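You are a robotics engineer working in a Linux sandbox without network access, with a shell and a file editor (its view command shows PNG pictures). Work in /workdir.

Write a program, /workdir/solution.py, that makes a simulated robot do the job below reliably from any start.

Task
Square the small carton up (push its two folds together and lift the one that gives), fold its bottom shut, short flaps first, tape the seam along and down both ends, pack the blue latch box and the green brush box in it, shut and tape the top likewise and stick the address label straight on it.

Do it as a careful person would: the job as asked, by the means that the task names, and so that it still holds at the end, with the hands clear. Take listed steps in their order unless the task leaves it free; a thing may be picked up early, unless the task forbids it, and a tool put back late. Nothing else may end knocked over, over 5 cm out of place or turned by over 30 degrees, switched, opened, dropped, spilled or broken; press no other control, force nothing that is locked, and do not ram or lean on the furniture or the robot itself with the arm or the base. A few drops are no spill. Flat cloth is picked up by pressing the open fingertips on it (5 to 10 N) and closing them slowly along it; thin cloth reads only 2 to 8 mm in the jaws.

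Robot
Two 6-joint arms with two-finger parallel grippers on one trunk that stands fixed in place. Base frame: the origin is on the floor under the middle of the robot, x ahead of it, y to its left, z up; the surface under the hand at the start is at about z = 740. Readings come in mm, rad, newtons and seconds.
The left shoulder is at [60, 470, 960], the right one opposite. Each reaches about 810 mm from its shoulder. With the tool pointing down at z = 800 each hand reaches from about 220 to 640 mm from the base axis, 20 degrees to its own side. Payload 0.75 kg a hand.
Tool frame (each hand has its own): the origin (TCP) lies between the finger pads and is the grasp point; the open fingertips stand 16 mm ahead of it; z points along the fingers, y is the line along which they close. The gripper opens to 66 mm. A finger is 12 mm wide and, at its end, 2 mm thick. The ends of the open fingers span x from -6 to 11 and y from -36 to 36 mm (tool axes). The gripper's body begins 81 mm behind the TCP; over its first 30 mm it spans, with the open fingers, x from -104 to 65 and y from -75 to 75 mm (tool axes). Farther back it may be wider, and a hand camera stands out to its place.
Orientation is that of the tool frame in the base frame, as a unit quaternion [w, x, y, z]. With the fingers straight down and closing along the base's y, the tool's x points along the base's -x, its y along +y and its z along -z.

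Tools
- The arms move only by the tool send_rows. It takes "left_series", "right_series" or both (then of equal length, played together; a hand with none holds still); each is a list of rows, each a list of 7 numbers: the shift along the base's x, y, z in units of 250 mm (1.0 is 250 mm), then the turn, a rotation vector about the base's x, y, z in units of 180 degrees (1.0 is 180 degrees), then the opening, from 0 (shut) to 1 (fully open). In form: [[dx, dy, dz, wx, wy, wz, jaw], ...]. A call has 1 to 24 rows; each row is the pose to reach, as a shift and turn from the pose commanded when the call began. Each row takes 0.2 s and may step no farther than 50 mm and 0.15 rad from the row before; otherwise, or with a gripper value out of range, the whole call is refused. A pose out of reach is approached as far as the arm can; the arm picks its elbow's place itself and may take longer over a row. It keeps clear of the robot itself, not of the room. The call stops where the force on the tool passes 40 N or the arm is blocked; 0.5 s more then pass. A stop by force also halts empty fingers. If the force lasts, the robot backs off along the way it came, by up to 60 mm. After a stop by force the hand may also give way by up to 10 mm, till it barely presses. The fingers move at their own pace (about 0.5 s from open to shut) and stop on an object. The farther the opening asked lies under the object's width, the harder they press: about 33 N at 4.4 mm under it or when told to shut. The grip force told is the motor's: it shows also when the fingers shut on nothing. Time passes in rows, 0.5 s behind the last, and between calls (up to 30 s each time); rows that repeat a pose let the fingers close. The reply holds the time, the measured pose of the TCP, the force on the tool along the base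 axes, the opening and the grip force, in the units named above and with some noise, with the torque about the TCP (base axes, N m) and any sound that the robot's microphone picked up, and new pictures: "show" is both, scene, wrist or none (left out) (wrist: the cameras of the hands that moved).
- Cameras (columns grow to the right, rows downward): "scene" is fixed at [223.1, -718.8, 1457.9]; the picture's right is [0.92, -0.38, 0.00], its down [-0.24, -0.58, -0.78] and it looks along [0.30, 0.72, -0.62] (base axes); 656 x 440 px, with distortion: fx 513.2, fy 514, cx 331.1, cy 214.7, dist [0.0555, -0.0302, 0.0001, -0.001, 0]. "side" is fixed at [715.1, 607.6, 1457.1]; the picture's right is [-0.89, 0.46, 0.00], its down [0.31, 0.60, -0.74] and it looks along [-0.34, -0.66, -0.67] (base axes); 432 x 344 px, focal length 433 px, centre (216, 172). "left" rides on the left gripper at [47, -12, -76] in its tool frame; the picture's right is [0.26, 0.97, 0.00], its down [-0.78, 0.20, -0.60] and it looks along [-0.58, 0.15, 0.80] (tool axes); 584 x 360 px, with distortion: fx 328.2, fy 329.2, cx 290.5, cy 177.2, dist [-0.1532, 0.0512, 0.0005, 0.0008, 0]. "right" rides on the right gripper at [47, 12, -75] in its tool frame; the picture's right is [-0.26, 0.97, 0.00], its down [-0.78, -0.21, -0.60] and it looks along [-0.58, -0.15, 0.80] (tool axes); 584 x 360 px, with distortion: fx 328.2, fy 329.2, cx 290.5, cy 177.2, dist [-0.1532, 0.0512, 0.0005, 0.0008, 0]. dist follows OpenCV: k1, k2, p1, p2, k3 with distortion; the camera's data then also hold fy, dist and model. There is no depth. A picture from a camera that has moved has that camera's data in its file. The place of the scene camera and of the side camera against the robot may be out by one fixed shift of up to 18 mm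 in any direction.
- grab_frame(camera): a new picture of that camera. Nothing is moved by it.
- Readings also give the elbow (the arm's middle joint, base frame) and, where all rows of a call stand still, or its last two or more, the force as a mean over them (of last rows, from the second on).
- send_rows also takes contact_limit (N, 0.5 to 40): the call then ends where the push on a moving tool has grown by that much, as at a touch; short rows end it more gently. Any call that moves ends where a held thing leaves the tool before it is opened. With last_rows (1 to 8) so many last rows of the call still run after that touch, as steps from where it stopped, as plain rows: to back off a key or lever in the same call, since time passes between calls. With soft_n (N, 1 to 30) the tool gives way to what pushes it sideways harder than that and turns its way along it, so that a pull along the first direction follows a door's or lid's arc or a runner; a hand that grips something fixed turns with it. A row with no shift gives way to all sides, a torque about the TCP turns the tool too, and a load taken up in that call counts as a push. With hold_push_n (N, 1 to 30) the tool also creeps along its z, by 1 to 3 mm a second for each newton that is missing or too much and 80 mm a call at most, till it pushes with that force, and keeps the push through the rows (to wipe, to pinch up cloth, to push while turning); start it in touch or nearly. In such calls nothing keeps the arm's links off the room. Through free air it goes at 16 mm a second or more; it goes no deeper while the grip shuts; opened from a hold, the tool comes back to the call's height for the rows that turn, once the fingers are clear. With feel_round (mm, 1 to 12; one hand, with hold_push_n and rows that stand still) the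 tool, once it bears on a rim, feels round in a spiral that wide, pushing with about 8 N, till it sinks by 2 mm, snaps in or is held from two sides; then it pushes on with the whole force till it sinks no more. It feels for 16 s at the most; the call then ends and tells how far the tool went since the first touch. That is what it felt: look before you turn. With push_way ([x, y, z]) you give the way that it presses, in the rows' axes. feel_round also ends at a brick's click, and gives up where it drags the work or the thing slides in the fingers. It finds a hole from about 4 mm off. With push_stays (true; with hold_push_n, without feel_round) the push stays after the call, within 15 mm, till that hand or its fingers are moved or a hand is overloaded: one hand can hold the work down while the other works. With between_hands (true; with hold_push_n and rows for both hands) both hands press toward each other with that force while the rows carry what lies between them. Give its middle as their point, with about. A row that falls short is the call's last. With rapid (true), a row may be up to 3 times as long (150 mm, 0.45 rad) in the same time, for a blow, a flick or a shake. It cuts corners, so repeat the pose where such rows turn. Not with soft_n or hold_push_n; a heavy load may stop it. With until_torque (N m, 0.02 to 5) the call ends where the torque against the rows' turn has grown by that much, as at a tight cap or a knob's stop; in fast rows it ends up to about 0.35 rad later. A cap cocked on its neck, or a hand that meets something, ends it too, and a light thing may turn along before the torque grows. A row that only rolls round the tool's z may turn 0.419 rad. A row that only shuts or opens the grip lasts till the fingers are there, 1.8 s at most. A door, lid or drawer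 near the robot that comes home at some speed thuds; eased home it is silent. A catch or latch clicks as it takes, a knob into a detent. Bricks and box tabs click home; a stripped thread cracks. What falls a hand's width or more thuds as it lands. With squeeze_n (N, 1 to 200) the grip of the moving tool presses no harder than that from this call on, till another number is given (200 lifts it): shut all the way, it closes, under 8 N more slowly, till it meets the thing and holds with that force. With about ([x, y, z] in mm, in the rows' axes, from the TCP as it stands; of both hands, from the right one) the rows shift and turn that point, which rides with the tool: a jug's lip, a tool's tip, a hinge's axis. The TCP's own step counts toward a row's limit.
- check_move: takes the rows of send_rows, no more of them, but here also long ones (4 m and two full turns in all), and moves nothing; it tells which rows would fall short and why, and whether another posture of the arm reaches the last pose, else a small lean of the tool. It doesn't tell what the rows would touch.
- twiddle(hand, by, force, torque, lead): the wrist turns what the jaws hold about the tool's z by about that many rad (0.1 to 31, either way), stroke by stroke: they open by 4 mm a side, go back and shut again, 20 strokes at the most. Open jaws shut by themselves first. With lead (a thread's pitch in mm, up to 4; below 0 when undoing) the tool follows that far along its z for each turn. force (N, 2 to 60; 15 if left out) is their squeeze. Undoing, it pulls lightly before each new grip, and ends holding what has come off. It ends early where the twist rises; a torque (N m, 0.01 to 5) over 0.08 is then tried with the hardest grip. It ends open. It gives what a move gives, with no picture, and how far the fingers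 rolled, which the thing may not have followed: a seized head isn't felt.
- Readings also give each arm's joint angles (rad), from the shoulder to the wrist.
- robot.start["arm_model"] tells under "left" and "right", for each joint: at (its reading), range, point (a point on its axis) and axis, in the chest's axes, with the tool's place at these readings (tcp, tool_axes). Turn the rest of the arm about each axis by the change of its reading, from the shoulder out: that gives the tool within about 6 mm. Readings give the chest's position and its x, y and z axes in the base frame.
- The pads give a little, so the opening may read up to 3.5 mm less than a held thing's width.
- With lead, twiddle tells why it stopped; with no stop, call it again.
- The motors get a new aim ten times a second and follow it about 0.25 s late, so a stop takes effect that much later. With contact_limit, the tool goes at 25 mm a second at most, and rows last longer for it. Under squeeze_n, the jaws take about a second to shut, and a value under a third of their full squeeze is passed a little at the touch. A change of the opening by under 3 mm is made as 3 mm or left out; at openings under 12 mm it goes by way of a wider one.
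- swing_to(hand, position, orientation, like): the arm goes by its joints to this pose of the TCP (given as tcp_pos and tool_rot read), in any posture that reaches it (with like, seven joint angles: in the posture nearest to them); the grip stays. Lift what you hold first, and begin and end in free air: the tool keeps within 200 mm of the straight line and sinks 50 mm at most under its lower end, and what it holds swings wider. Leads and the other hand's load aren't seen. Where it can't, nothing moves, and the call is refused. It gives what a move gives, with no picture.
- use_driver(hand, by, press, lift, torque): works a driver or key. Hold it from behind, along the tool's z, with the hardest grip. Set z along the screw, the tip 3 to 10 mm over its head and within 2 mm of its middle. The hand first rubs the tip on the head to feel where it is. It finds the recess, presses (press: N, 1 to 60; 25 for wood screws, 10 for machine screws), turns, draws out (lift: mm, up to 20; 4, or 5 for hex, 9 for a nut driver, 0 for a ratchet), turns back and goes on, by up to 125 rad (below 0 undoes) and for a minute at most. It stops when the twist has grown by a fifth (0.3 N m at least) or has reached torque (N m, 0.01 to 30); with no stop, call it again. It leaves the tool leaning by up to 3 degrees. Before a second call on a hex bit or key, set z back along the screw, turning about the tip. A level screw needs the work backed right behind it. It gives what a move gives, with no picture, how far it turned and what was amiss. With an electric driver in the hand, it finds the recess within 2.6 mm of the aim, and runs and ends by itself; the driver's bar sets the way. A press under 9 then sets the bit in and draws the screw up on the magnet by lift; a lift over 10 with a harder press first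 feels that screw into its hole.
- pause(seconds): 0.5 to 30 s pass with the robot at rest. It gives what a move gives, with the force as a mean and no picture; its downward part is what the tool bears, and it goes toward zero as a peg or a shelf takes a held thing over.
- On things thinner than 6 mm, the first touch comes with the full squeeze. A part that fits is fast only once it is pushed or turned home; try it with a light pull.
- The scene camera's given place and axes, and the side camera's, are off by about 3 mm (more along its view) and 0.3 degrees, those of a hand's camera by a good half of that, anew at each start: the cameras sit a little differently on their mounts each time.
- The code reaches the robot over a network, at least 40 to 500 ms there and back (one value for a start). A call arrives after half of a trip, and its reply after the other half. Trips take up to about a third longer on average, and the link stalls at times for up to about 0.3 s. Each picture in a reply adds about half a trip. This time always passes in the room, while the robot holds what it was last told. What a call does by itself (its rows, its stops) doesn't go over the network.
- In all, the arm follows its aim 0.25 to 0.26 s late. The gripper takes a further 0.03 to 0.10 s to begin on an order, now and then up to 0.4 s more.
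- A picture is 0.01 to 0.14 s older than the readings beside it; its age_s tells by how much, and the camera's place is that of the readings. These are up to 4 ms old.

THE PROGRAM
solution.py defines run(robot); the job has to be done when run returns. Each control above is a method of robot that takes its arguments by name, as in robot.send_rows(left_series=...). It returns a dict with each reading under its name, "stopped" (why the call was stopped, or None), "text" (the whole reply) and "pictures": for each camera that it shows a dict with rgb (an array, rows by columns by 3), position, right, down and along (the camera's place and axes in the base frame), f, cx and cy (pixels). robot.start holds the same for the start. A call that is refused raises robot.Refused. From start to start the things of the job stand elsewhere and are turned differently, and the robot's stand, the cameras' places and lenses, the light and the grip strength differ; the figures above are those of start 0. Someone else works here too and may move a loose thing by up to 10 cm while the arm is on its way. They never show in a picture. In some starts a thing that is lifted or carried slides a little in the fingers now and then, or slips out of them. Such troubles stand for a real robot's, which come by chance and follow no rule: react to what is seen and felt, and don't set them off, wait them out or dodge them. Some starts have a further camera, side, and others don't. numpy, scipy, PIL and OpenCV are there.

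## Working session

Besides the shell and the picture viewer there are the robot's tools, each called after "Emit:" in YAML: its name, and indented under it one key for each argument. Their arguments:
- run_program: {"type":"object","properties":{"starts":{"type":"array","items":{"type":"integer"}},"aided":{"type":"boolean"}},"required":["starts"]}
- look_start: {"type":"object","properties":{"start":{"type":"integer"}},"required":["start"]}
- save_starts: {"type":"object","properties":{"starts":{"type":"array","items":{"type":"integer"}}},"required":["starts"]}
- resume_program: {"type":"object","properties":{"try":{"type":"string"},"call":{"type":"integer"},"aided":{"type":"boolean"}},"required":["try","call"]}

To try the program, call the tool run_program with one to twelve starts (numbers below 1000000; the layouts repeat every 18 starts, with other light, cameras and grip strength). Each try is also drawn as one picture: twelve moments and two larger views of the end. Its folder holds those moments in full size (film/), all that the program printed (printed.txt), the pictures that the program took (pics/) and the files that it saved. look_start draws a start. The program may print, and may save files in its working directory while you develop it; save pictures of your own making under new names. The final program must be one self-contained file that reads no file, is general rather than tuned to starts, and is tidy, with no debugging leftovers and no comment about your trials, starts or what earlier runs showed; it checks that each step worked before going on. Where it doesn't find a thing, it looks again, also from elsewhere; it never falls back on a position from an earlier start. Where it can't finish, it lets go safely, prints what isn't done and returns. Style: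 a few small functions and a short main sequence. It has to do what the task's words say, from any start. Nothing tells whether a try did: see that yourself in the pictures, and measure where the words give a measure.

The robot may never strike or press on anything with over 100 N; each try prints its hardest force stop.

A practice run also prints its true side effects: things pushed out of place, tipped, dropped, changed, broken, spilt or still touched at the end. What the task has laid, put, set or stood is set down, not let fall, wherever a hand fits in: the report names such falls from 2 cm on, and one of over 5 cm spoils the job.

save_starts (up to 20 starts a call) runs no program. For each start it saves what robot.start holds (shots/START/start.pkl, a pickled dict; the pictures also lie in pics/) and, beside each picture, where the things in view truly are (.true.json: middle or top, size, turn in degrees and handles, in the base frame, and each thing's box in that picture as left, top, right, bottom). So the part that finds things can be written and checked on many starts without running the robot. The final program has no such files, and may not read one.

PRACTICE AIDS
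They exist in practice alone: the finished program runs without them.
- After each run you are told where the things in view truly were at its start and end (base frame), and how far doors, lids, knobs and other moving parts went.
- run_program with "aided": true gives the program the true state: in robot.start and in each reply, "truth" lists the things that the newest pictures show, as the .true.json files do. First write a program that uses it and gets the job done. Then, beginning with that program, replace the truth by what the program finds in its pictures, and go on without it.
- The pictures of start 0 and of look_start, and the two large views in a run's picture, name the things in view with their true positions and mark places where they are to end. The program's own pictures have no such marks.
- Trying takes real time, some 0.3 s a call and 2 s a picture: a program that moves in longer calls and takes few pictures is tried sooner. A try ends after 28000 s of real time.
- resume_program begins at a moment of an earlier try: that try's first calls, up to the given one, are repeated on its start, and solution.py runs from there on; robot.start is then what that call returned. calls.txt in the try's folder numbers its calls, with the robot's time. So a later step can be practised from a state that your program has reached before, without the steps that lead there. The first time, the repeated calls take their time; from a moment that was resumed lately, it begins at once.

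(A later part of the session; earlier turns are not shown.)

```bash
cd /workdir; cat src/e_job.py
```

```text
# ---------------------------------------------------------------- the boxes

def take_box(b, kind):
    """Lifts a box with the left hand; gives it headed as it is held, and the hand's lean."""
    def hover(box):
        pose = box_pose(*plan_grip(b, box), 75)
        return moved(pose, 25 * pose[1][:, 0])

    box, lean = plan_grip(b, approach(b, 'left', b.found[kind.name], hover))
    b.move({'left': box_pose(box, lean, 35)}, 20)
    b.trim('left')
    b.move({'left': box_pose(box, lean)}, 12)
    check(abs(b.grip('left', 0) + 1.5 - 2 * box.half[1]) < 4, f'the {kind.name} is not in the fingers')
    note(b, box)
    b.take_up('left', kind.name)
    b.shift({'left': 60 * Z}, 15)
    return box, lean


def set_box(b, lean, height, spot, cant=0.):
    """Lowers the box from a height onto a spot, lets go of it and comes up again."""
    def over(up):
        return {'left': box_pose(spot, lean, up, cant)}

    arm = b.left
    b.travel(over(height))
    b.move(over(0.6 * height))
    b.trim('left')
    b.move(over(12), 15)
    b.move(over(-1), 4)
    check(arm.gap > 2 * spot.half[1] - 6 and arm.miss[2] < 11, f'the {spot.kind.name} has not got to its place')
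    b.release('left', (arm.gap + 7) / SPAN)
    b.move(over(25), 8)
    b.move(over(height), 20)
    note(b, spot)


def make_room(b):
    """Chooses where to work, and moves the boxes out of the way."""
    b.work, b.packing = plan_work(b)
    carton = b.found[CARTON]
    squaring, _ = plan_squaring(b, carton)
    poses = [*squaring_poses(squaring), *working_poses(b.work, 'left'), *packing_poses(b.packing)]
    traffic = np.vstack([hull(pose, gap) for _, pose, gap in poses]
                        + [swept(squaring), bounds(carton).points(12), footprint(b.work), footprint(b.packing)])
    traffic = traffic[traffic[:, 2] < 830]
    for kind in sorted(SEATS, key=lambda kind: -b.found[kind.name].centre[1]):
        if min(parking_margins(b, *plan_grip(b, b.found[kind.name]), traffic)) < 12:
            box, lean = take_box(b, kind)
            set_box(b, lean, 70, plan_parking(b, box, lean, traffic))
    b.home('left')


def pack(b, kind):
    """Puts a box into the carton, and looks that it is there."""
    b.home('right')
    carton = b.found[CARTON]
    if carton.distance(b.found[kind.name].centre) > -30:
        _, lean = take_box(b, kind)
        set_box(b, lean, 185, *seat(carton, kind))
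    b.grip('left', 1)
    box = b.found[kind.name]
    inside, _ = agreement([snap(b, 'left')], kind.colours, solids_of(box) + 6 * Z)
    check(inside > 0.3, f'the {kind.name} is not to be seen in the carton')
    del b.things[kind.name]


# ---------------------------------------------------------------- squaring the carton up

def drag(b):
    """Slides the flat carton under the right fingertips to where both hands can work on it."""
    for _ in range(4):
        carton = locate(b, ['right'], b.found[CARTON])
        goal, margin = plan_squaring(b, carton)
        if min(squaring_margins(b, carton)) > margin - 9:
            return carton
        R, lag = tilt(bearing(carton.centre - SHOULDER['right']), 0), 9 * unit(goal.centre - carton.centre)
        b.travel({'right': tip(carton.at(75, 0, 50), R)})
        b.move({'right': tip(carton.at(75, 0, 9), R)}, 8, push={'right': -9 * Z})
        b.move({'right': tip(goal.at(75, 0, 9) + lag, R)}, 8)
        b.shift({'right': 40 * Z}, 10, push={'right': 0 * Z})
        note(b, goal)
    raise Failed('the carton does not slide to where the hands can square it up')


def keep_level(b, level, finger=FOLD_FINGER, within=0.7):
    for _ in range(3):
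        off = level - b.right.where(finger)[2]
        if abs(off) > within:
            b.shift({'right': 0.9 * off * Z}, 5)


def raise_fold(b, carton, higher):
    """Pushes the two folds together and lifts the one that gives, until the walls stand. False if it does not give."""
    def both(angle, out=0., up=0., left=0.):
        return {'left': stop_pose(carton, out, left), 'right': fold_pose(carton, angle, out, up)}

    def pushing(force, down=4):
        return {'left': force * carton.along - down * Z, 'right': -force * carton.along}

    start = carton.angles[0] if carton.angles[0] > 8 else 2
    b.travel(both(start, 14, 70, 80), {'left': 0, 'right': 1})
    b.move(both(start, 12, 8, 15))
    b.trim(*HANDS)
    if start == 2:
        b.move(both(0, 12, -BOARD), 5, push={'left': -4 * Z, 'right': -12 * Z})
        level = b.right.where(FOLD_FINGER)[2] + 8.7 + higher
        b.move(both(2, 6, level - TABLE - 8.7), 5, push=pushing(0))
        keep_level(b, level)
        b.shift({h: 6 * SIDE[h] * carton.along for h in HANDS}, 4, push=pushing(8))
        keep_level(b, level)
        b.shift({h: 0 * Z for h in HANDS}, push=pushing(20))
        keep_level(b, level)
        b.move(both(13), 4)
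    for angle in range(30, 91, 15):
        if angle > start:
            b.move(both(angle, 0, -4), 8, push=pushing(6))
        if angle == 45 and np.linalg.norm(b.right.where(FOLD_FINGER) - b.left.where()) > 362:
            b.move(both(2, 2, 0), 8, push=pushing(4))
            b.move(both(2, 20, 30, 30), push=pushing(0, 0))
            return False
    return True


def bend_walls(b, carton):
    """Pushes the walls past square and holds them down there, so that they spring back to square."""
    b.move({'right': fold_pose(carton, 90, lean=10)}, 8, push={'right': -10 * Z - 3 * carton.along})
    b.shift({'left': 40 * Z - 30 * carton.along}, push={'left': 0 * Z})
    note(b, bent(carton, 90))
    b.home('left')
    b.move({'right': [fold_pose(carton, angle, lean=8) for angle in (100, 110, 120)]}, 8, push={'right': -10 * Z})
    b.move({'right': bend_pose(carton, 122, -33)}, 4, push={'right': -12 * Z})
    low = bend_pose(carton, 135, -40)
    b.move({'right': low}, 5, push={'right': -8 * Z})
    keep_level(b, (low[0] + low[1] @ TOP_FINGER)[2], TOP_FINGER, 2)
    b.wait(6)
    b.move({'right': [bend_pose(carton, *p) for p in ((120, -25), (105, 0), (90, 20, 20))]}, 6, push={'right': 0 * Z})
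    b.shift({'right': 45 * Z})


def square_up(b):
    carton = b.found[CARTON]
    carton = drag(b) if carton.angles[0] < 8 else locate(b, ['right'], carton)
    for higher in (0, 2, -2, 4, -3.5, 1, 0):
        if raise_fold(b, carton, higher):
            bend_walls(b, carton)
            locate(b, HANDS, bent(carton, 90))
            return
        b.home('left')
        carton = locate(b, ['right'], carton)
    raise Failed('the carton does not stay square')


def stand_up(b):
    """Takes the lying carton by a bottom flap and stands it on its top flaps."""
    carton = b.found[CARTON]
    if carton.kind is LYING:
        b.travel({'right': pinch_pose(carton, 100, 22)}, {'right': 1})
        b.trim('right')
        b.move({'right': [pinch_pose(carton, 30, 22), pinch_pose(carton)]}, 15)
        check(1 < b.grip('right', 0) < 6, 'the flap is not in the fingers')
        b.take_up('right', CARTON)
        lifted = moved(pinch_pose(carton), 50 * Z)
        high = vec(max(380, lifted[0][0] - 40), -160, 1035)
        b.move({'right': [lifted] + [(high, rot(-carton.along, pitch) @ lifted[1]) for pitch in (45, 90)]
                + [hang_pose(b.work, up) for up in (110, 20)]}, 15)
        b.trim('right')
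        b.move({'right': hang_pose(b.work, -1)}, 6)
        b.release('right', 0.6)
        note(b, bent(b.work, 90, 0, 0, 0, 0))
        b.shift({'right': 120 * Z})
    locate(b, HANDS, b.found[CARTON])


# ---------------------------------------------------------------- the flaps

def splay(b, place):
    """Pinches both long flaps, carries the carton to a place by them and bends them outward, out of the way."""
    def both(carton, *way):
        return {h: [splay_pose(carton, h, *p) for p in way] for h in HANDS}

    carton = b.found[CARTON]
    b.travel({h: splay_pose(carton, h, 0, 52) for h in HANDS}, {h: 0.9 for h in HANDS})
    b.trim(*HANDS)
    b.move(both(carton, (0, 0)), 15)
    b.move(both(carton, (0, 0), (0, 0), (0, 0)), jaws={h: 0 for h in HANDS})
    check(all(1 < arm.gap < 6 for arm in b.arm.values()), 'the long flaps are not in the fingers')
    b.move(both(carton, (0, 8)), 12)
    b.move(both(place, (0, 8), (0, 0)), 12)
    note(b, made(carton.kind, place.place, [90, -40, 0, -40, 0]))
    b.move(both(place, *((bend, 0) for bend in (15, 30, 45, 60, SPLAY))), 12)
    b.wait(1)
    b.move(both(place, (60, 0), (42, 0)), 12)
    b.move(both(place, (42, 0), (42, 0)), jaws={h: 0.5 for h in HANDS})
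    b.move(both(place, (42, 50), (15, 90)))
    carton = locate(b, HANDS, b.found[CARTON])
    check(max(carton.angles[[1, 3]]) < -22, 'the long flaps do not stay out')


def crease(b, carton, hand, skew=0.):
    """Pushes a short flap in and squeezes it against its wall, so that it stays in; the other hand keeps the carton square."""
    def push(speed, *points):
        b.move({hand: [crease_pose(carton, hand, *p) for p in points]}, speed, push={hand: -3.5 * Z})
        return b.arm[hand].miss[2] < 11

    b.move({hand: crease_pose(carton, hand, -22, 55)}, 20)
    push(10, (0, 55), (25, 48), (42, 28))
    for more in (1, 4, -3, 7):
        if b.left.jaw == 0:
            b.move({'left': hold_pose(carton, 0, -more * np.sign(skew))}, 3)
        if push(8, (46, 0), (44, -18)):
            break
        push(10, (42, 28))
    else:
        raise Failed('a short flap does not go in')
    check(push(10, (42, -26), (36, -37)) and b.grip(hand, 17 / SPAN) < 26, 'a short flap does not fold down')
    b.wait(2)
    b.move({hand: crease_pose(carton, hand, 59, -18)}, 6, {hand: 1}, {hand: 0 * Z})


def fold_short_flaps(b, place):
    """Slides the carton to a place by one short flap, and folds first the other and then that one."""
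    carton = b.found[CARTON]
    skew = carton.angles[0] - 90
    b.travel({'left': hold_pose(carton, 60, skew)}, {'left': 1})
    b.trim('left')
    b.move({'left': hold_pose(carton, 0, skew)}, 20)
    check(1 < b.grip('left', 0) < 6, 'the short flap is not in the fingers')
    b.move({'left': hold_pose(place, 0, skew)}, 8)
    carton = note(b, carton.to(place.place))
    b.travel({'right': crease_pose(carton, 'right', -22, 95)}, {'right': 1})
    crease(b, carton, 'right', skew)
    b.grip('left', 1)
    b.move({'left': [hold_pose(carton, 50), crease_pose(carton, 'left', -22, 95)]})
    crease(b, carton, 'left')
    b.move({h: [crease_pose(carton, h, *p) for p in ((52, 10), (25, 95))] for h in HANDS}, 15)


def fold_long_flaps(b):
    def both(*way):
        return {h: [push_pose(carton, h, *p) for p in way] for h in HANDS}

    carton = locate(b, HANDS, bent(b.found[CARTON], 90, -40, 92, -40, 92))
    b.travel({h: moved(push_pose(carton, h, -65, 70), 90 * Z + 30 * SIDE[h] * carton.across) for h in HANDS}, {h: 0 for h in HANDS})
    b.trim(*HANDS)
    b.move(both((-68, 95), (-62, 60)), 20)
    b.move(both(*((bend, 55) for bend in range(-45, 46, 15))), 12)
    b.move(both(*((bend, 50) for bend in (60, 75, 90, 100))), 10)
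    b.wait(1)
    b.move(both((60, 50), (35, 55), (10, 120)), 15)
    carton = locate(b, HANDS, bent(carton, 90, 52, 92, 52, 92))
    check(min(carton.angles[[1, 3]]) > 25, 'the long flaps do not fold in')


def shut(b):
    """Folds the short flaps in, then the long ones."""
    work = b.work if b.found[CARTON].kind is INVERTED else upright(b.work)
    fold_short_flaps(b, work)
    fold_long_flaps(b)


# ---------------------------------------------------------------- the tape

def take_gun(b):
    """Lifts the gun in an easy grip, so that it swings down until its handle bears on the hand, and then grips hard."""
    arm, gun = b.right, approach(b, 'right', b.found[GUN.name], lambda gun: rest_pose(gun, 140, 90))
    b.move({'right': rest_pose(gun, 55)}, 25)
    b.trim('right')
    b.move({'right': rest_pose(gun)}, 10)
    b.grip('right', 0, squeeze_n=14)
    check(17 < b.grip('right', 0) < 27, 'the tape gun is not in the fingers')
    del b.things[GUN.name]
    arm.load = (Thing((-141, 50, 0), 0, (154, 62, 29)).points(4) - GRIP[0]) @ GRIP[1]
    arm.weight, arm.mass, arm.point = GUN_WEIGHT, (GUN_MASS - GRIP[0]) @ GRIP[1], -GRIP[0] @ GRIP[1]
    b.move({'right': rest_pose(gun, 180)}, 8)
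    b.grip('right', 0, squeeze_n=200)


def put_gun_back(b):
    gun = b.found[GUN.name]
    b.shift({'right': 40 * Z}, 5, push={'right': 0 * Z})
    b.travel({'right': rest_pose(gun, 175)})
    b.move({'right': rest_pose(gun, 20)}, 8)
    b.right.weight = 0
    b.move({'right': rest_pose(gun)}, 5)
    b.release('right', 1)
    b.move({'right': rest_pose(note(b, gun), 90)}, 20)


def roll(b, carton, way, along=0., down=0., speed=4):
    """Takes the gun's roller through (along, up, pitch), pushing so; gives how far along and up it has got."""
    arm, force = b.right, along * carton.along - down * Z
    b.move({'right': [tape_pose(carton, *p, force) for p in way]}, speed, push={'right': force})
    p, R = arm.pose
    axle = R @ GRIP[1][2]
    return carton.local(p + turn(GUN_FLEX * (arm.torque @ axle) * axle) @ R @ arm.point)[::2] - (0, TOP)


def hold_down(b, pose, jaw):
    b.move({'left': moved(pose, 15 * Z)}, 10)
    b.move({'left': pose}, 5, {'left': jaw}, {'left': -16 * Z})
    check(abs(b.left.miss[2]) < 7, 'the long flaps do not lie flat')


def start_tape(b, carton):
    """Sticks the tape's end on the right-hand wall, and draws it up and onto the seam."""
    for force in (6, 9, 12):
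        roll(b, carton, [(-150, -55, 110)], speed=15)
        b.trim('right')
        roll(b, carton, [(-123, -55, 110)], force)
        b.wait(1)
        b.heard = ''
        roll(b, carton, [(-123, -8, 110)], force)
        if 'rip' in b.heard:
            break
        roll(b, carton, [(-150, -8, 110)])
    check('rip' in b.heard, 'the tape does not stick')
    roll(b, carton, [(-122, 8, 105), (-114, 16, 100), (-95, 16, 98)], 2)
    roll(b, carton, [(-85, 12, 98)], 2, 8)
    roll(b, carton, [(-50, 12, 100)], 2, 8, 5)


def draw_tape(b, carton):
    """Draws the tape along the seam, feels for the edge and rolls it down the wall; gives where that edge is."""
    roll(b, carton, [(30, 12, 92)], 0, 8, 10)
    roll(b, carton, [(75, 12, 50)], 0, 7, 10)
    _, top = roll(b, carton, [(100, 12, 33)], 0, 3.5, 6)
    for along in range(108, 150, 6):
        if roll(b, carton, [(along, 12, 33)], 0, 3.5)[1] < top - 9:
            break
    roll(b, carton, [(along + 2, top - 26, 33)], -2, 1)
    along, _ = roll(b, carton, [(along, top - 26, 33)], -7)
    along, _ = roll(b, carton, [(along, top - 48, 33)], -7, 0, 5)
    return along, top


def cut_tape(b, carton, along, top):
    """Tips the gun until its blade bears on the wall and the tape is heard to part."""
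    b.heard = ''
    for down in (40, 31, 47):
        roll(b, carton, [(along, top - down, 35)], -5, 0, 5)
        for pitch in (47, 54, 61, 68):
            roll(b, carton, [(along, top - down, pitch)], -4, 0, 6)
            if 'snap' in b.heard:
                roll(b, carton, [(along + 10, top - down - 4, pitch), (along + 35, top - down, pitch)], speed=5)
                return
    raise Failed('the tape is not cut')


def look_at_end(b, hand, carton):
    target = carton.at(SIDE[hand] * LONG / 2, 0, 15)
    side = nearest(bearing(-SIDE[hand] * carton.along) - bearing(target - SHOULDER[hand]), 0, 360)
    return look(b, [hand], target, 260, 48, 0.75 * side)


def tape(b):
    """Tapes the seam along and down both ends, while the left hand holds the flaps down."""
    carton = b.found[CARTON]
    b.home('left')
    take_gun(b)
    b.travel({'right': tape_pose(carton, -185, -30, 95)})
    b.travel({'left': roof_pose(carton, 85)}, {'left': 1})
    b.trim('left')
    hold_down(b, roof_pose(carton), 0.5)
    carton = note(b, bent(carton, 90, 90, 90, 90, 90))
    start_tape(b, carton)
    b.shift({'left': 25 * Z}, 10, push={'left': 0 * Z})
    b.shift({'left': 30 * Z + 50 * carton.along + 40 * carton.across}, 25)
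    b.travel({'left': side_pose(carton, 50, 30)}, {'left': 0})
    hold_down(b, side_pose(carton), 0)
    cut_tape(b, carton, *draw_tape(b, carton))
    b.shift({'left': 25 * Z}, 10, push={'left': 0 * Z})
    b.shift({'left': 60 * Z + 130 * carton.across + 30 * carton.along}, 30, {'left': 1})
    b.home('left')
    put_gun_back(b)
    carton = locate(b, HANDS, carton)
    check(min(carton.angles[[1, 3]]) > 80, 'the tape does not hold the flaps shut')
    views = [view for hand in HANDS for view in look_at_end(b, hand, carton)]


# ---------------------------------------------------------------- turning the carton over

def turn_over(b):
    """Clamps the carton between two opposite edges, turns it onto its bottom and carries it to where it is packed."""
    def both(*way):
        return {h: [clamp_pose(carton, h, *p) for p in way] for h in HANDS}

    def pressing(force, yaw=0):
        return {h: -SIDE[h] * force * flat(carton.heading - diagonal + yaw) for h in HANDS}

    carton, diagonal = b.found[CARTON], bearing((LONG / 2 + BOARD, WIDE / 2 + BOARD))
    if carton.kind is INVERTED:
        b.travel({h: clamp_pose(carton, h, 940, 0, 45, 60) for h in HANDS}, {h: 1 for h in HANDS})
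        b.move(both((844, 0, 30, 45)), 20)
        b.trim(*HANDS)
        b.move(both((844, 0, 30, 2)), 6, push=pressing(14))
        b.move(both((870, 0, 30, 2)), 8)
        b.move(both((955, 0, 10), (955, 90, 0)), 11)
        b.move(both((955, 180, -10), (835, 180, -35, 2, -10)), 11, push=pressing(14, -10))
        b.move(both((812, 180, -35, 2, -10)), 5)
        b.move(both((814, 180, -35, 12, -10)), 6, push=pressing(0))
        b.move(both((816, 180, -35, 50, -10), (960, 180, -55, 60, -10)))
        carton = made(UPRIGHT, carton.place - (0, 0, 2 * diagonal + 10), [90, 0, 0, 0, 0])
    carton = locate(b, HANDS, carton)
    b.home('left')
    b.travel({'right': carry_pose(carton, 70)}, {'right': 0.8})
    b.move({'right': carry_pose(carton)}, 15)
    check(1 < b.grip('right', 0) < 6, 'the flap is not in the fingers')
    way = [carry_pose(carton.to(place), 12) for place in np.linspace(carton.place, b.packing.place, 4)]
    b.move({'right': way + [carry_pose(b.packing)]}, 15)
    b.grip('right', 0.6)
    b.shift({'right': 70 * Z})
    locate(b, HANDS, carton.to(b.packing.place))


# ---------------------------------------------------------------- the label

def peel_label(b):
    """Pinches the label's free end and peels it off the feeder; gives the hand that has it."""
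    hand, pitch = plan_label(b, b.found[LABEL.name])
    b.home(*HANDS)
    label = approach(b, hand, b.found[LABEL.name], lambda label: peel_pose(label, pitch, -45, 60), 0.7)
    b.move({hand: peel_pose(label, pitch, -30, 0)}, 15)
    b.trim(hand)
    b.move({hand: peel_pose(label, pitch, 0, -3)}, 10)
    b.move({hand: peel_pose(label, pitch, 0, 7)}, 3, {hand: 0.15})
    b.grip(hand, 0)
    b.take_up(hand, LABEL.name)
    b.move({hand: peel_pose(label, pitch, 10, 40)}, 5)
    b.move({hand: peel_pose(label, pitch, 20, 130)}, 8)
    return hand


def stick_label(b):
    """Lays the label lengthwise on a top flap, free end first, and dabs it down with the other hand."""
    def dab(along):
        b.move({other: dab_pose(carton, hand, along, 18)}, 15)
        b.move({other: dab_pose(carton, hand, along)}, 4, push={other: -6 * Z})

    def lift():
        b.shift({other: 22 * Z}, 8, push={other: 0 * Z})

    carton, hand = b.found[CARTON], peel_label(b)
    other = OTHER[hand]
    b.travel({hand: lay_pose(carton, hand, 40, 120)})
    b.move({hand: lay_pose(carton, hand, 25, 65)}, 12)
    b.trim(hand)
    b.move({hand: [lay_pose(carton, hand, *p) for p in ((25, 50), (32, 35), (37, 20), (39, 7))]}, 5)
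    b.travel({other: dab_pose(carton, hand, -35, 70)}, {other: 0})
    b.trim(other)
    for along in (-40, -15):
        dab(along)
        lift()
    dab(0)
    b.move({hand: lay_pose(carton, hand, 39, 9)}, 5)
    b.release(hand, 0.15)
    b.move({hand: [lay_pose(carton, hand, 50, 9), lay_pose(carton, hand, 75, 12)]}, 4)
    b.move({hand: lay_pose(carton, hand, 150, 60)}, 20)
    b.home(hand)
    for along in (25, 48):
        lift()
        dab(along)
    b.shift({other: 60 * Z}, 15, push={other: 0 * Z})
    b.home(other)


# ---------------------------------------------------------------- the job

def let_go(b):
    """Sets down what the hands hold and takes them clear."""
    for hand, arm in b.arm.items():
        b.release(hand, min(1, (arm.gap + 12) / SPAN))
    b.shift({h: 80 * Z for h in HANDS}, push={h: 0 * Z for h in HANDS})
    b.home(*HANDS)


JOB = (('find the things', survey),
       ('make room', make_room),
       ('square the carton up', square_up),
       ('stand it on its head', stand_up),
       ('open the bottom out', lambda b: splay(b, b.work)),
       ('fold the bottom shut', shut),
       ('tape the bottom', tape),
       ('turn the carton over', turn_over),
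       ('open the top out', lambda b: splay(b, b.packing)),
       ('pack the blue box', lambda b: pack(b, BLUE)),
       ('pack the green box', lambda b: pack(b, GREEN)),
       ('fold the top shut', shut),
       ('tape the top', tape),
       ('stick the label on', stick_label))
```

```bash
cd /workdir; cat dev/mk.py; cat dev/tools.py; cat dev/lg.sh; cat dev/ed.py; cat dev/all.sh; ls dev tmp | head -100
```

```text
# usage: mk.py LAST TRIES [run:start:mark ...]      builds the practice program;   mk.py final   builds the real one
import sys, glob, base64, pickle, os, py_compile, zlib
parts = sorted(glob.glob('/workdir/src/[a-e]_*.py'))
if sys.argv[1] == 'final': out = '\n\n'.join(open(f).read() for f in parts + ['/workdir/src/f_run.py'])
else:
    out = '\n\n'.join(open(f).read() for f in parts + ['/workdir/dev/tools.py'] + ([os.environ['X']] if os.environ.get('X') else [])); sts = []
    for a in sys.argv[3:]:
        r, s, m = a.split(':'); d = '/workdir/runs/%03d_start%s' % (int(r), s); sts.append(pickle.load(open(d + '/mark_%s.pkl' % m, 'rb'))); print('resume', d.split('/')[-1], 'call', sts[-1]['n'])
    out += 'LAST, TRIES = %s, %s\nRESUME = %r\n' % (sys.argv[1], sys.argv[2], base64.b64encode(zlib.compress(pickle.dumps(sts))).decode() if sts else None)
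open('/workdir/solution.py', 'w').write(out); py_compile.compile('/workdir/solution.py', doraise=True)
import pickle, base64, time, traceback, zlib
np.set_printoptions(precision=1, suppress=True, linewidth=200)
LOG = open('log.txt', 'w'); DRY = False
def log(*a): print(*a, file=LOG, flush=True)
class Rec:
    def __init__(s, robot):
        s._r = robot; s.start = robot.start; s.Refused = robot.Refused; s.f = open('calls.pkl', 'wb'); s.n = 0; s.truth = {t['name']: t for t in robot.start.get('truth', [])}; s.last = robot.start; s.time = 0; s.body = None
        pickle.dump(('start', {}, s.strip(robot.start), None), s.f)
    def strip(s, r): return {k: (v if k != 'pictures' else {c: {a: b for a, b in p.items() if a != 'rgb'} for c, p in v.items()}) for k, v in r.items()}
    def __getattr__(s, n):
        def f(**k):
            r = getattr(s._r, n)(**k); s.n += 1; s.last = r; s.time = r.get('time_s', s.time); b = s.body
            who = [(fr.name, fr.lineno) for fr in traceback.extract_stack(limit=9) if 'solution' in fr.filename]
            pickle.dump((n, k, s.strip(r), dict(n=s.n, who=who, cal={h: (a.offset, a.askew) for h, a in b.arm.items()})), s.f); s.f.flush()
            s.truth.update({t['name']: t for t in r.get('truth', [])})
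            if r.get('stopped'): log('  #%d STOP' % s.n, r['stopped'][11:90])
            for l in r['text'].split('\n'):
                if 'heard' in l and l.replace('rip', '').strip(', ') != 'heard:': log('  #%d' % s.n, l[:60])
            return r
        return f
def cframe(T):
    A, P = [], []
    for n, d, h in (('left', vec(111.75, 0, 0), 46.7), ('right', vec(-111.75, 0, 0), 46.7), ('back', vec(0, 76.75, 0), 50.7), ('front', vec(0, -76.75, 0), 50.7)):
        w = T.get('small carton %s wall' % n if n != 'front' else 'small carton')
        if w: A.append(d); P.append(w['centre'])
        for e, s in (('bottom', -1), ('top', 1)):
            f = T.get('small carton %s %s flap' % (n, e))
            if f: A.append(d + s * h * Z); P.append(f['pivot'])
    A, P = np.array(A), np.array(P, float)
    R = Rotation.align_vectors(P - P.mean(0), A - A.mean(0))[0].as_matrix()
    return P.mean(0) - R @ A.mean(0), R
def state(r):
    T = {t['name']: t for t in r.get('truth', [])}
    if not T or DRY: return ''
    f = lambda n: ('%d' % round(T['small carton ' + n]['now'])) if 'small carton ' + n in T else '?'
    w = f('left wall') if f('left wall') != '?' else f('right wall')
    s = 'w%s' % w + ''.join(' %s[%s]' % (e[0], ' '.join(f('%s %s flap' % (k, e)) for k in ('left', 'right', 'front', 'back'))) for e in ('bottom', 'top'))
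    try:
        if w != '?' and abs(int(w) - 90) > 20: t = T['small carton']; return s + ' C(%d %d %d) h%d' % (*t['centre'], t['yaw'])
        c, R = cframe(T); return s + ' c(%.0f %.0f %.0f) h%.0f z%s' % (*c, math.degrees(math.atan2(R[1, 0], R[0, 0])) % 180, ('%+d' % round(R[2, 2]) if abs(R[2, 2]) > .9995 else R[2].round(2).tolist()))
    except Exception: return s
def iv(v): return '(' + ' '.join('%d' % round(x) for x in v) + ')'
def caller(depth=3):
    st = [fr for fr in traceback.extract_stack(limit=12)[:-2] if 'solution' in fr.filename and fr.name not in ('shift', 'f', 'g', 'home', 'travel', 'trim', 'move', 'release')]
    return '%s:%d' % (st[-1].name, st[-1].lineno)
def spy():
    def wrap(name):
        old = getattr(Body, name)
        def g(b, *a, **k):
            r = old(b, *a, **k); hands = [a[0]] if name == 'grip' else list(a[0]) if name in ('move', 'travel') else []
            log('#%d %ds %s %s' % (b.robot.n, b.robot.time, name[0], caller()), *['%s%s e%s F%s g%.0f' % (h[0].upper(), iv(b.arm[h].where()), iv(b.arm[h].miss), iv(b.arm[h].force), b.arm[h].gap) for h in hands], state(b.robot.last))
            return r
        setattr(Body, name, g)
    for n in ('move', 'travel', 'grip'): wrap(n)
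    G = globals(); old_match = G['match']
    def g(views, guess):
        thing, seen = old_match(views, guess); T = B0.robot.truth; k = thing.kind
        t = T.get({'blue box': 'blue latch box', 'green box': 'green brush box', 'label': 'address label', 'tape gun': 'yellow tape gun', 'leaflet': 'carton leaflet'}.get(k.name))
        log('   SEE', k.name, 'guess', iv(guess.place), '->', thing.place, thing.angles if len(thing.angles) else '', seen, '%.2f %d' % agreement(views, k.colours, solids_of(thing)), t and ('true', t['centre'], t['yaw'], t.get('tilt')) or state(B0.robot.last))
        return thing, seen
    if not DRY: G['match'] = g
def pack_thing(t): return dict(centre=t.centre, heading=t.heading, half=t.half, kind=t.kind and [n for n in KINDS if globals()[n] is t.kind][0], angles=t.angles)
def unpack_thing(d): return Thing(**dict(d, kind=d['kind'] and globals()[d['kind']]))
KINDS = 'BLUE GREEN LABEL GUN LEAFLET LYING INVERTED UPRIGHT'.split()
def mark(b, name, step):
    st = dict(n=b.robot.n, step=step, truth=b.robot.truth, arms={h: dict(a.__dict__) for h, a in b.arm.items()}, things={k: pack_thing(t) for k, t in b.things.items()}, found={k: pack_thing(t) for k, t in b.found.items()},
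              other={k: v for k, v in b.__dict__.items() if k in ('front', 'edge')}, places={k: pack_thing(v) for k, v in b.__dict__.items() if k in ('work', 'packing')})
    pickle.dump(st, open('mark_%s.pkl' % name, 'wb')); log('== mark', name, 'call', b.robot.n, JOB[step][0] if step < len(JOB) else 'end')
def begin(robot):
    global B0
    spy(); rec = Rec(robot)
    if not RESUME: b = B0 = rec.body = Body(rec); return b, 0
    p = robot.start['left_tcp_pos'] + robot.start['right_tcp_pos'] if isinstance(robot.start['left_tcp_pos'], list) else np.r_[robot.start['left_tcp_pos'], robot.start['right_tcp_pos']]
    sts = pickle.loads(zlib.decompress(base64.b64decode(RESUME)))
    st = min(sts, key=lambda s: np.abs(np.r_[s['arms']['left']['reading'][0], s['arms']['right']['reading'][0]] - p).sum())
    b = B0 = rec.body = Body.__new__(Body); b.robot, b.heard, b.arm = rec, '', {}
    for h in HANDS: b.arm[h] = Arm.__new__(Arm); b.arm[h].__dict__.update(st['arms'][h]); setattr(b, h, b.arm[h])
    b.things, b.found = ({k: unpack_thing(d) for k, d in st[n].items()} for n in ('things', 'found'))
    b.__dict__.update(st['other']); b.__dict__.update({k: unpack_thing(d) for k, d in st['places'].items()}); rec.n = st['n']; rec.truth = {**st['truth'], **rec.truth}
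    return b, st['step']
def run(robot):
    b, first = begin(robot)
    try:
        for i in range(first, min(LAST + 1, len(JOB))):
            if i > first: b.wait(.5); mark(b, str(i), i)
            if DRY: robot.tag = str(i)
            for b.tries in range(TRIES):
                try: JOB[i][1](b); break
                except Failed as e:
                    log('FAILED', JOB[i][0], ':', e)
                    if not DRY: b.robot.grab_frame(camera='scene')
                    if b.tries == TRIES - 1: return
                    let_go(b)
            if i == 0: log('cal', *[np.degrees(a.offset) for a in b.arm.values()], b.front, b.edge)
            if i == 1: log('plan', b.work.place, b.packing.place)
            if not DRY: b.robot.grab_frame(camera='scene')
        b.wait(.5); mark(b, str(i + 1), i + 1); log('DONE')
    except Exception:
        log(traceback.format_exc())
        if DRY: raise
# lg.sh run start from_mark to_mark [regex]
awk -v a="$3" -v b="$4" 'BEGIN{on=(a==0)} /^== mark/{on=($3>=a && $3<b)} on' /workdir/runs/$(printf %03d $1)_start$2/log.txt | grep -v " t \(look\|calibration_views\|sweep\|survey\|let_go\)" | grep -E "${5:-.}" | sed 's/ t\[[^]]*\]//; s/ b\[0 [0?] [0?] [0?]\]//; s/ z-1$//; s/ z\[-\?0\.[01][0-9]\?, \(1.0\|0.99\), -\?0.0\]//; s/, / /g; s/'"'"'//g' | cut -c1-${W:-170}
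A,B,C,D,E_,F='/workdir/src/a_motion.py','/workdir/src/b_sight.py','/workdir/src/c_look.py','/workdir/src/d_plan.py','/workdir/src/e_job.py','/workdir/src/f_run.py'
def sub(f,a,b,n=1):
    s=open(f).read(); assert s.count(a)>=1,(f,a); open(f,'w').write(s.replace(a,b,n))
def fn(f,name,text):
    """replace top-level function name by text"""
    import re
    s=open(f).read(); a=re.search(r'^def %s\('%name,s,re.M).start(); m=re.search(r'\n\n\n(?=\S)',s[a:]); b=a+m.start() if m else len(s.rstrip('\n'))
    open(f,'w').write(s[:a]+text.strip('\n')+s[b:] if text else s[:a]+s[b+3:])
def meth(f,name,text):
    import re
    s=open(f).read(); a=re.search(r'^    def %s\('%name,s,re.M).start(); m=re.search(r'\n\n(?=    def |    @|\n)',s[a:]); b=a+m.start() if m else len(s.rstrip('\n'))
    open(f,'w').write(s[:a]+text.strip('\n')+s[b:])
cd /workdir; timeout 560 python3 dev/fake.py $1 > tmp/d1.txt 2>&1 & timeout 560 python3 dev/fake.py $2 > tmp/d2.txt 2>&1; wait; cat tmp/d1.txt tmp/d2.txt
dev:
all.sh
build.py
calib_test.py
calls.py
chroma.py
collect.py
core.py
crop.py
devtools.py
dry.py
e1.py
e10.py
e11.py
e12.py
e13.py
e14.py
e15.py
e16.py
e17.py
e18.py
e19.py
e2.py
e20.py
e21.py
e22.py
e23.py
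e24.py
e25.py
e3.py
e4.py
e5.py
e6.py
e7.py
e8.py
e9.py
ed.py
fake.py
fric.py
geo.py
gun.py
gunlog.py
jointdata.py
kin.py
last.sh
layouts.py
lg.sh
lib0.py
mk.py
mont.py
off.py
scene.py
series.py
t_cal.py
t_dump.py
t_find.py
t_lim.py
t_plan.py
t_study.py
t_study2.py
tools.py
tops.py
vis.py

tmp:
a.png
b.png
c.png
calls.pkl
d.png
d1.txt
d2.txt
edges0.pkl
edges1.pkl
edges10.pkl
edges13.pkl
edges14.pkl
edges17.pkl
edges2.pkl
edges3.pkl
edges4.pkl
edges5.pkl
edges7.pkl
edges9.pkl
fitj.py
fitj2.py
fitj3.py
fitk.py
jd.pkl
layouts.png
leaf.py
log.txt
mark_1.pkl
mark_10.pkl
mark_11.pkl
mark_12.pkl
mark_13.pkl
mark_14.pkl
mark_2.pkl
mark_3.pkl
```

```bash
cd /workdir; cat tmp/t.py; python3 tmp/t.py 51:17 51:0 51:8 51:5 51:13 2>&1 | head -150
```

```text
import sys; sys.path.insert(0,'/workdir/dev')
from gunlog import *
for rs in sys.argv[1:]:
  run,start=map(int,rs.split(':')); d='/workdir/runs/%03d_start%d'%(run,start); C=calls(d); T={}; out=''
  arm=S.Arm('right',pickle.load(open('/workdir/shots/%d/start.pkl'%(start%18),'rb'))); first=True
  for n,k,r,x in C:
    T.update({t['name']:t for t in r.get('truth',[])})
    if not x or n!='send_rows' or not any(w[0] in ('draw_tape',) for w in x['who']): continue
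    t=T['yellow tape gun']; arm.read(r); arm.offset=x['cal']['right'][0]; p,R=arm.pose; o,G,_=gun_axes(t,R@S.GRIP[1].T)
    c,Rc=S.cframe(T); cart=S.Thing(c,S.nearest(S.bearing(Rc[:,0]),135)); l=cart.local(o)-(0,0,S.TOP)
    axle=R@S.GRIP[1][2]; pt=-S.GRIP[0]@S.GRIP[1]
    m=cart.local(p+S.turn(S.GUN_FLEX*(arm.torque@axle)*axle)@R@pt)-(0,0,S.TOP); m0=cart.local(p+R@pt)-(0,0,S.TOP)
    if l[0]<80: out+='\n' if l[0]<40 else ''; continue
    out+='(%d %d|%+d %+d|%+d)%s '%(l[0],l[2],m[0]-l[0],m[2]-l[2],m0[2]-l[2],'SNAP' if 'snap' in r['text'] else 'r' if 'rip' in r['text'].partition('heard')[2] else '')
  print(rs,out)
51:17 
(90 8|+10 -4|-6)r (97 10|+9 -4|-5) (102 10|+9 -3|-4) (110 10|+10 -4|-4) (125 -2|+7 -1|+2) (131 -6|+6 +0|+3) (123 -27|+8 -1|+3) (124 -31|+0 +7|+18)SNAP (125 -56|-1 +9|+20)r 
51:0 
(96 9|+8 -2|-5)r (109 10|+5 +0|-2) (119 2|+8 -1|+0) (125 -8|+9 -2|+0) (125 -30|+11 -4|+3)r (125 -33|+5 +2|+17) (126 -53|+0 +7|+18)r 
(93 9|+14 -6|-7)r (104 9|+12 -3|-3) (107 10|+8 +0|-4)r (123 0|+10 -1|+0) (127 -3|+12 -3|+0) (126 -37|+12 -2|+4) (126 -30|+6 +3|+15)r (126 -48|+4 +5|+16) 
51:8 
(89 10|+10 -6|-7)r (97 9|+9 -4|-4) (103 9|+4 +1|-3)r (111 9|+3 +1|-2) (126 -2|+6 +0|+2) (133 -3|+5 -1|+2) (125 -28|+5 +0|+4) (126 -31|-1 +5|+15)r (124 -52|-3 +7|+18)r 
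51:5 
(98 8|+7 -4|-5)r (104 10|+9 -4|-5) (115 7|+8 -4|-3) (125 -2|+6 -1|+1) (130 -2|+10 -4|+0) (124 -26|+8 -4|+1) (126 -29|+3 +1|+14)r (126 -48|+0 +4|+15)r 
51:13 
(90 9|+7 -1|-2)r (97 9|+6 +0|-2) (105 10|+7 -1|-2) (114 7|+5 +1|+1)r (124 0|+6 +1|+4) (132 -3|+7 +1|+5) (125 -26|+7 +0|+7) (126 -27|+0 +9|+19)r (125 -50|+0 +10|+22)r 
```

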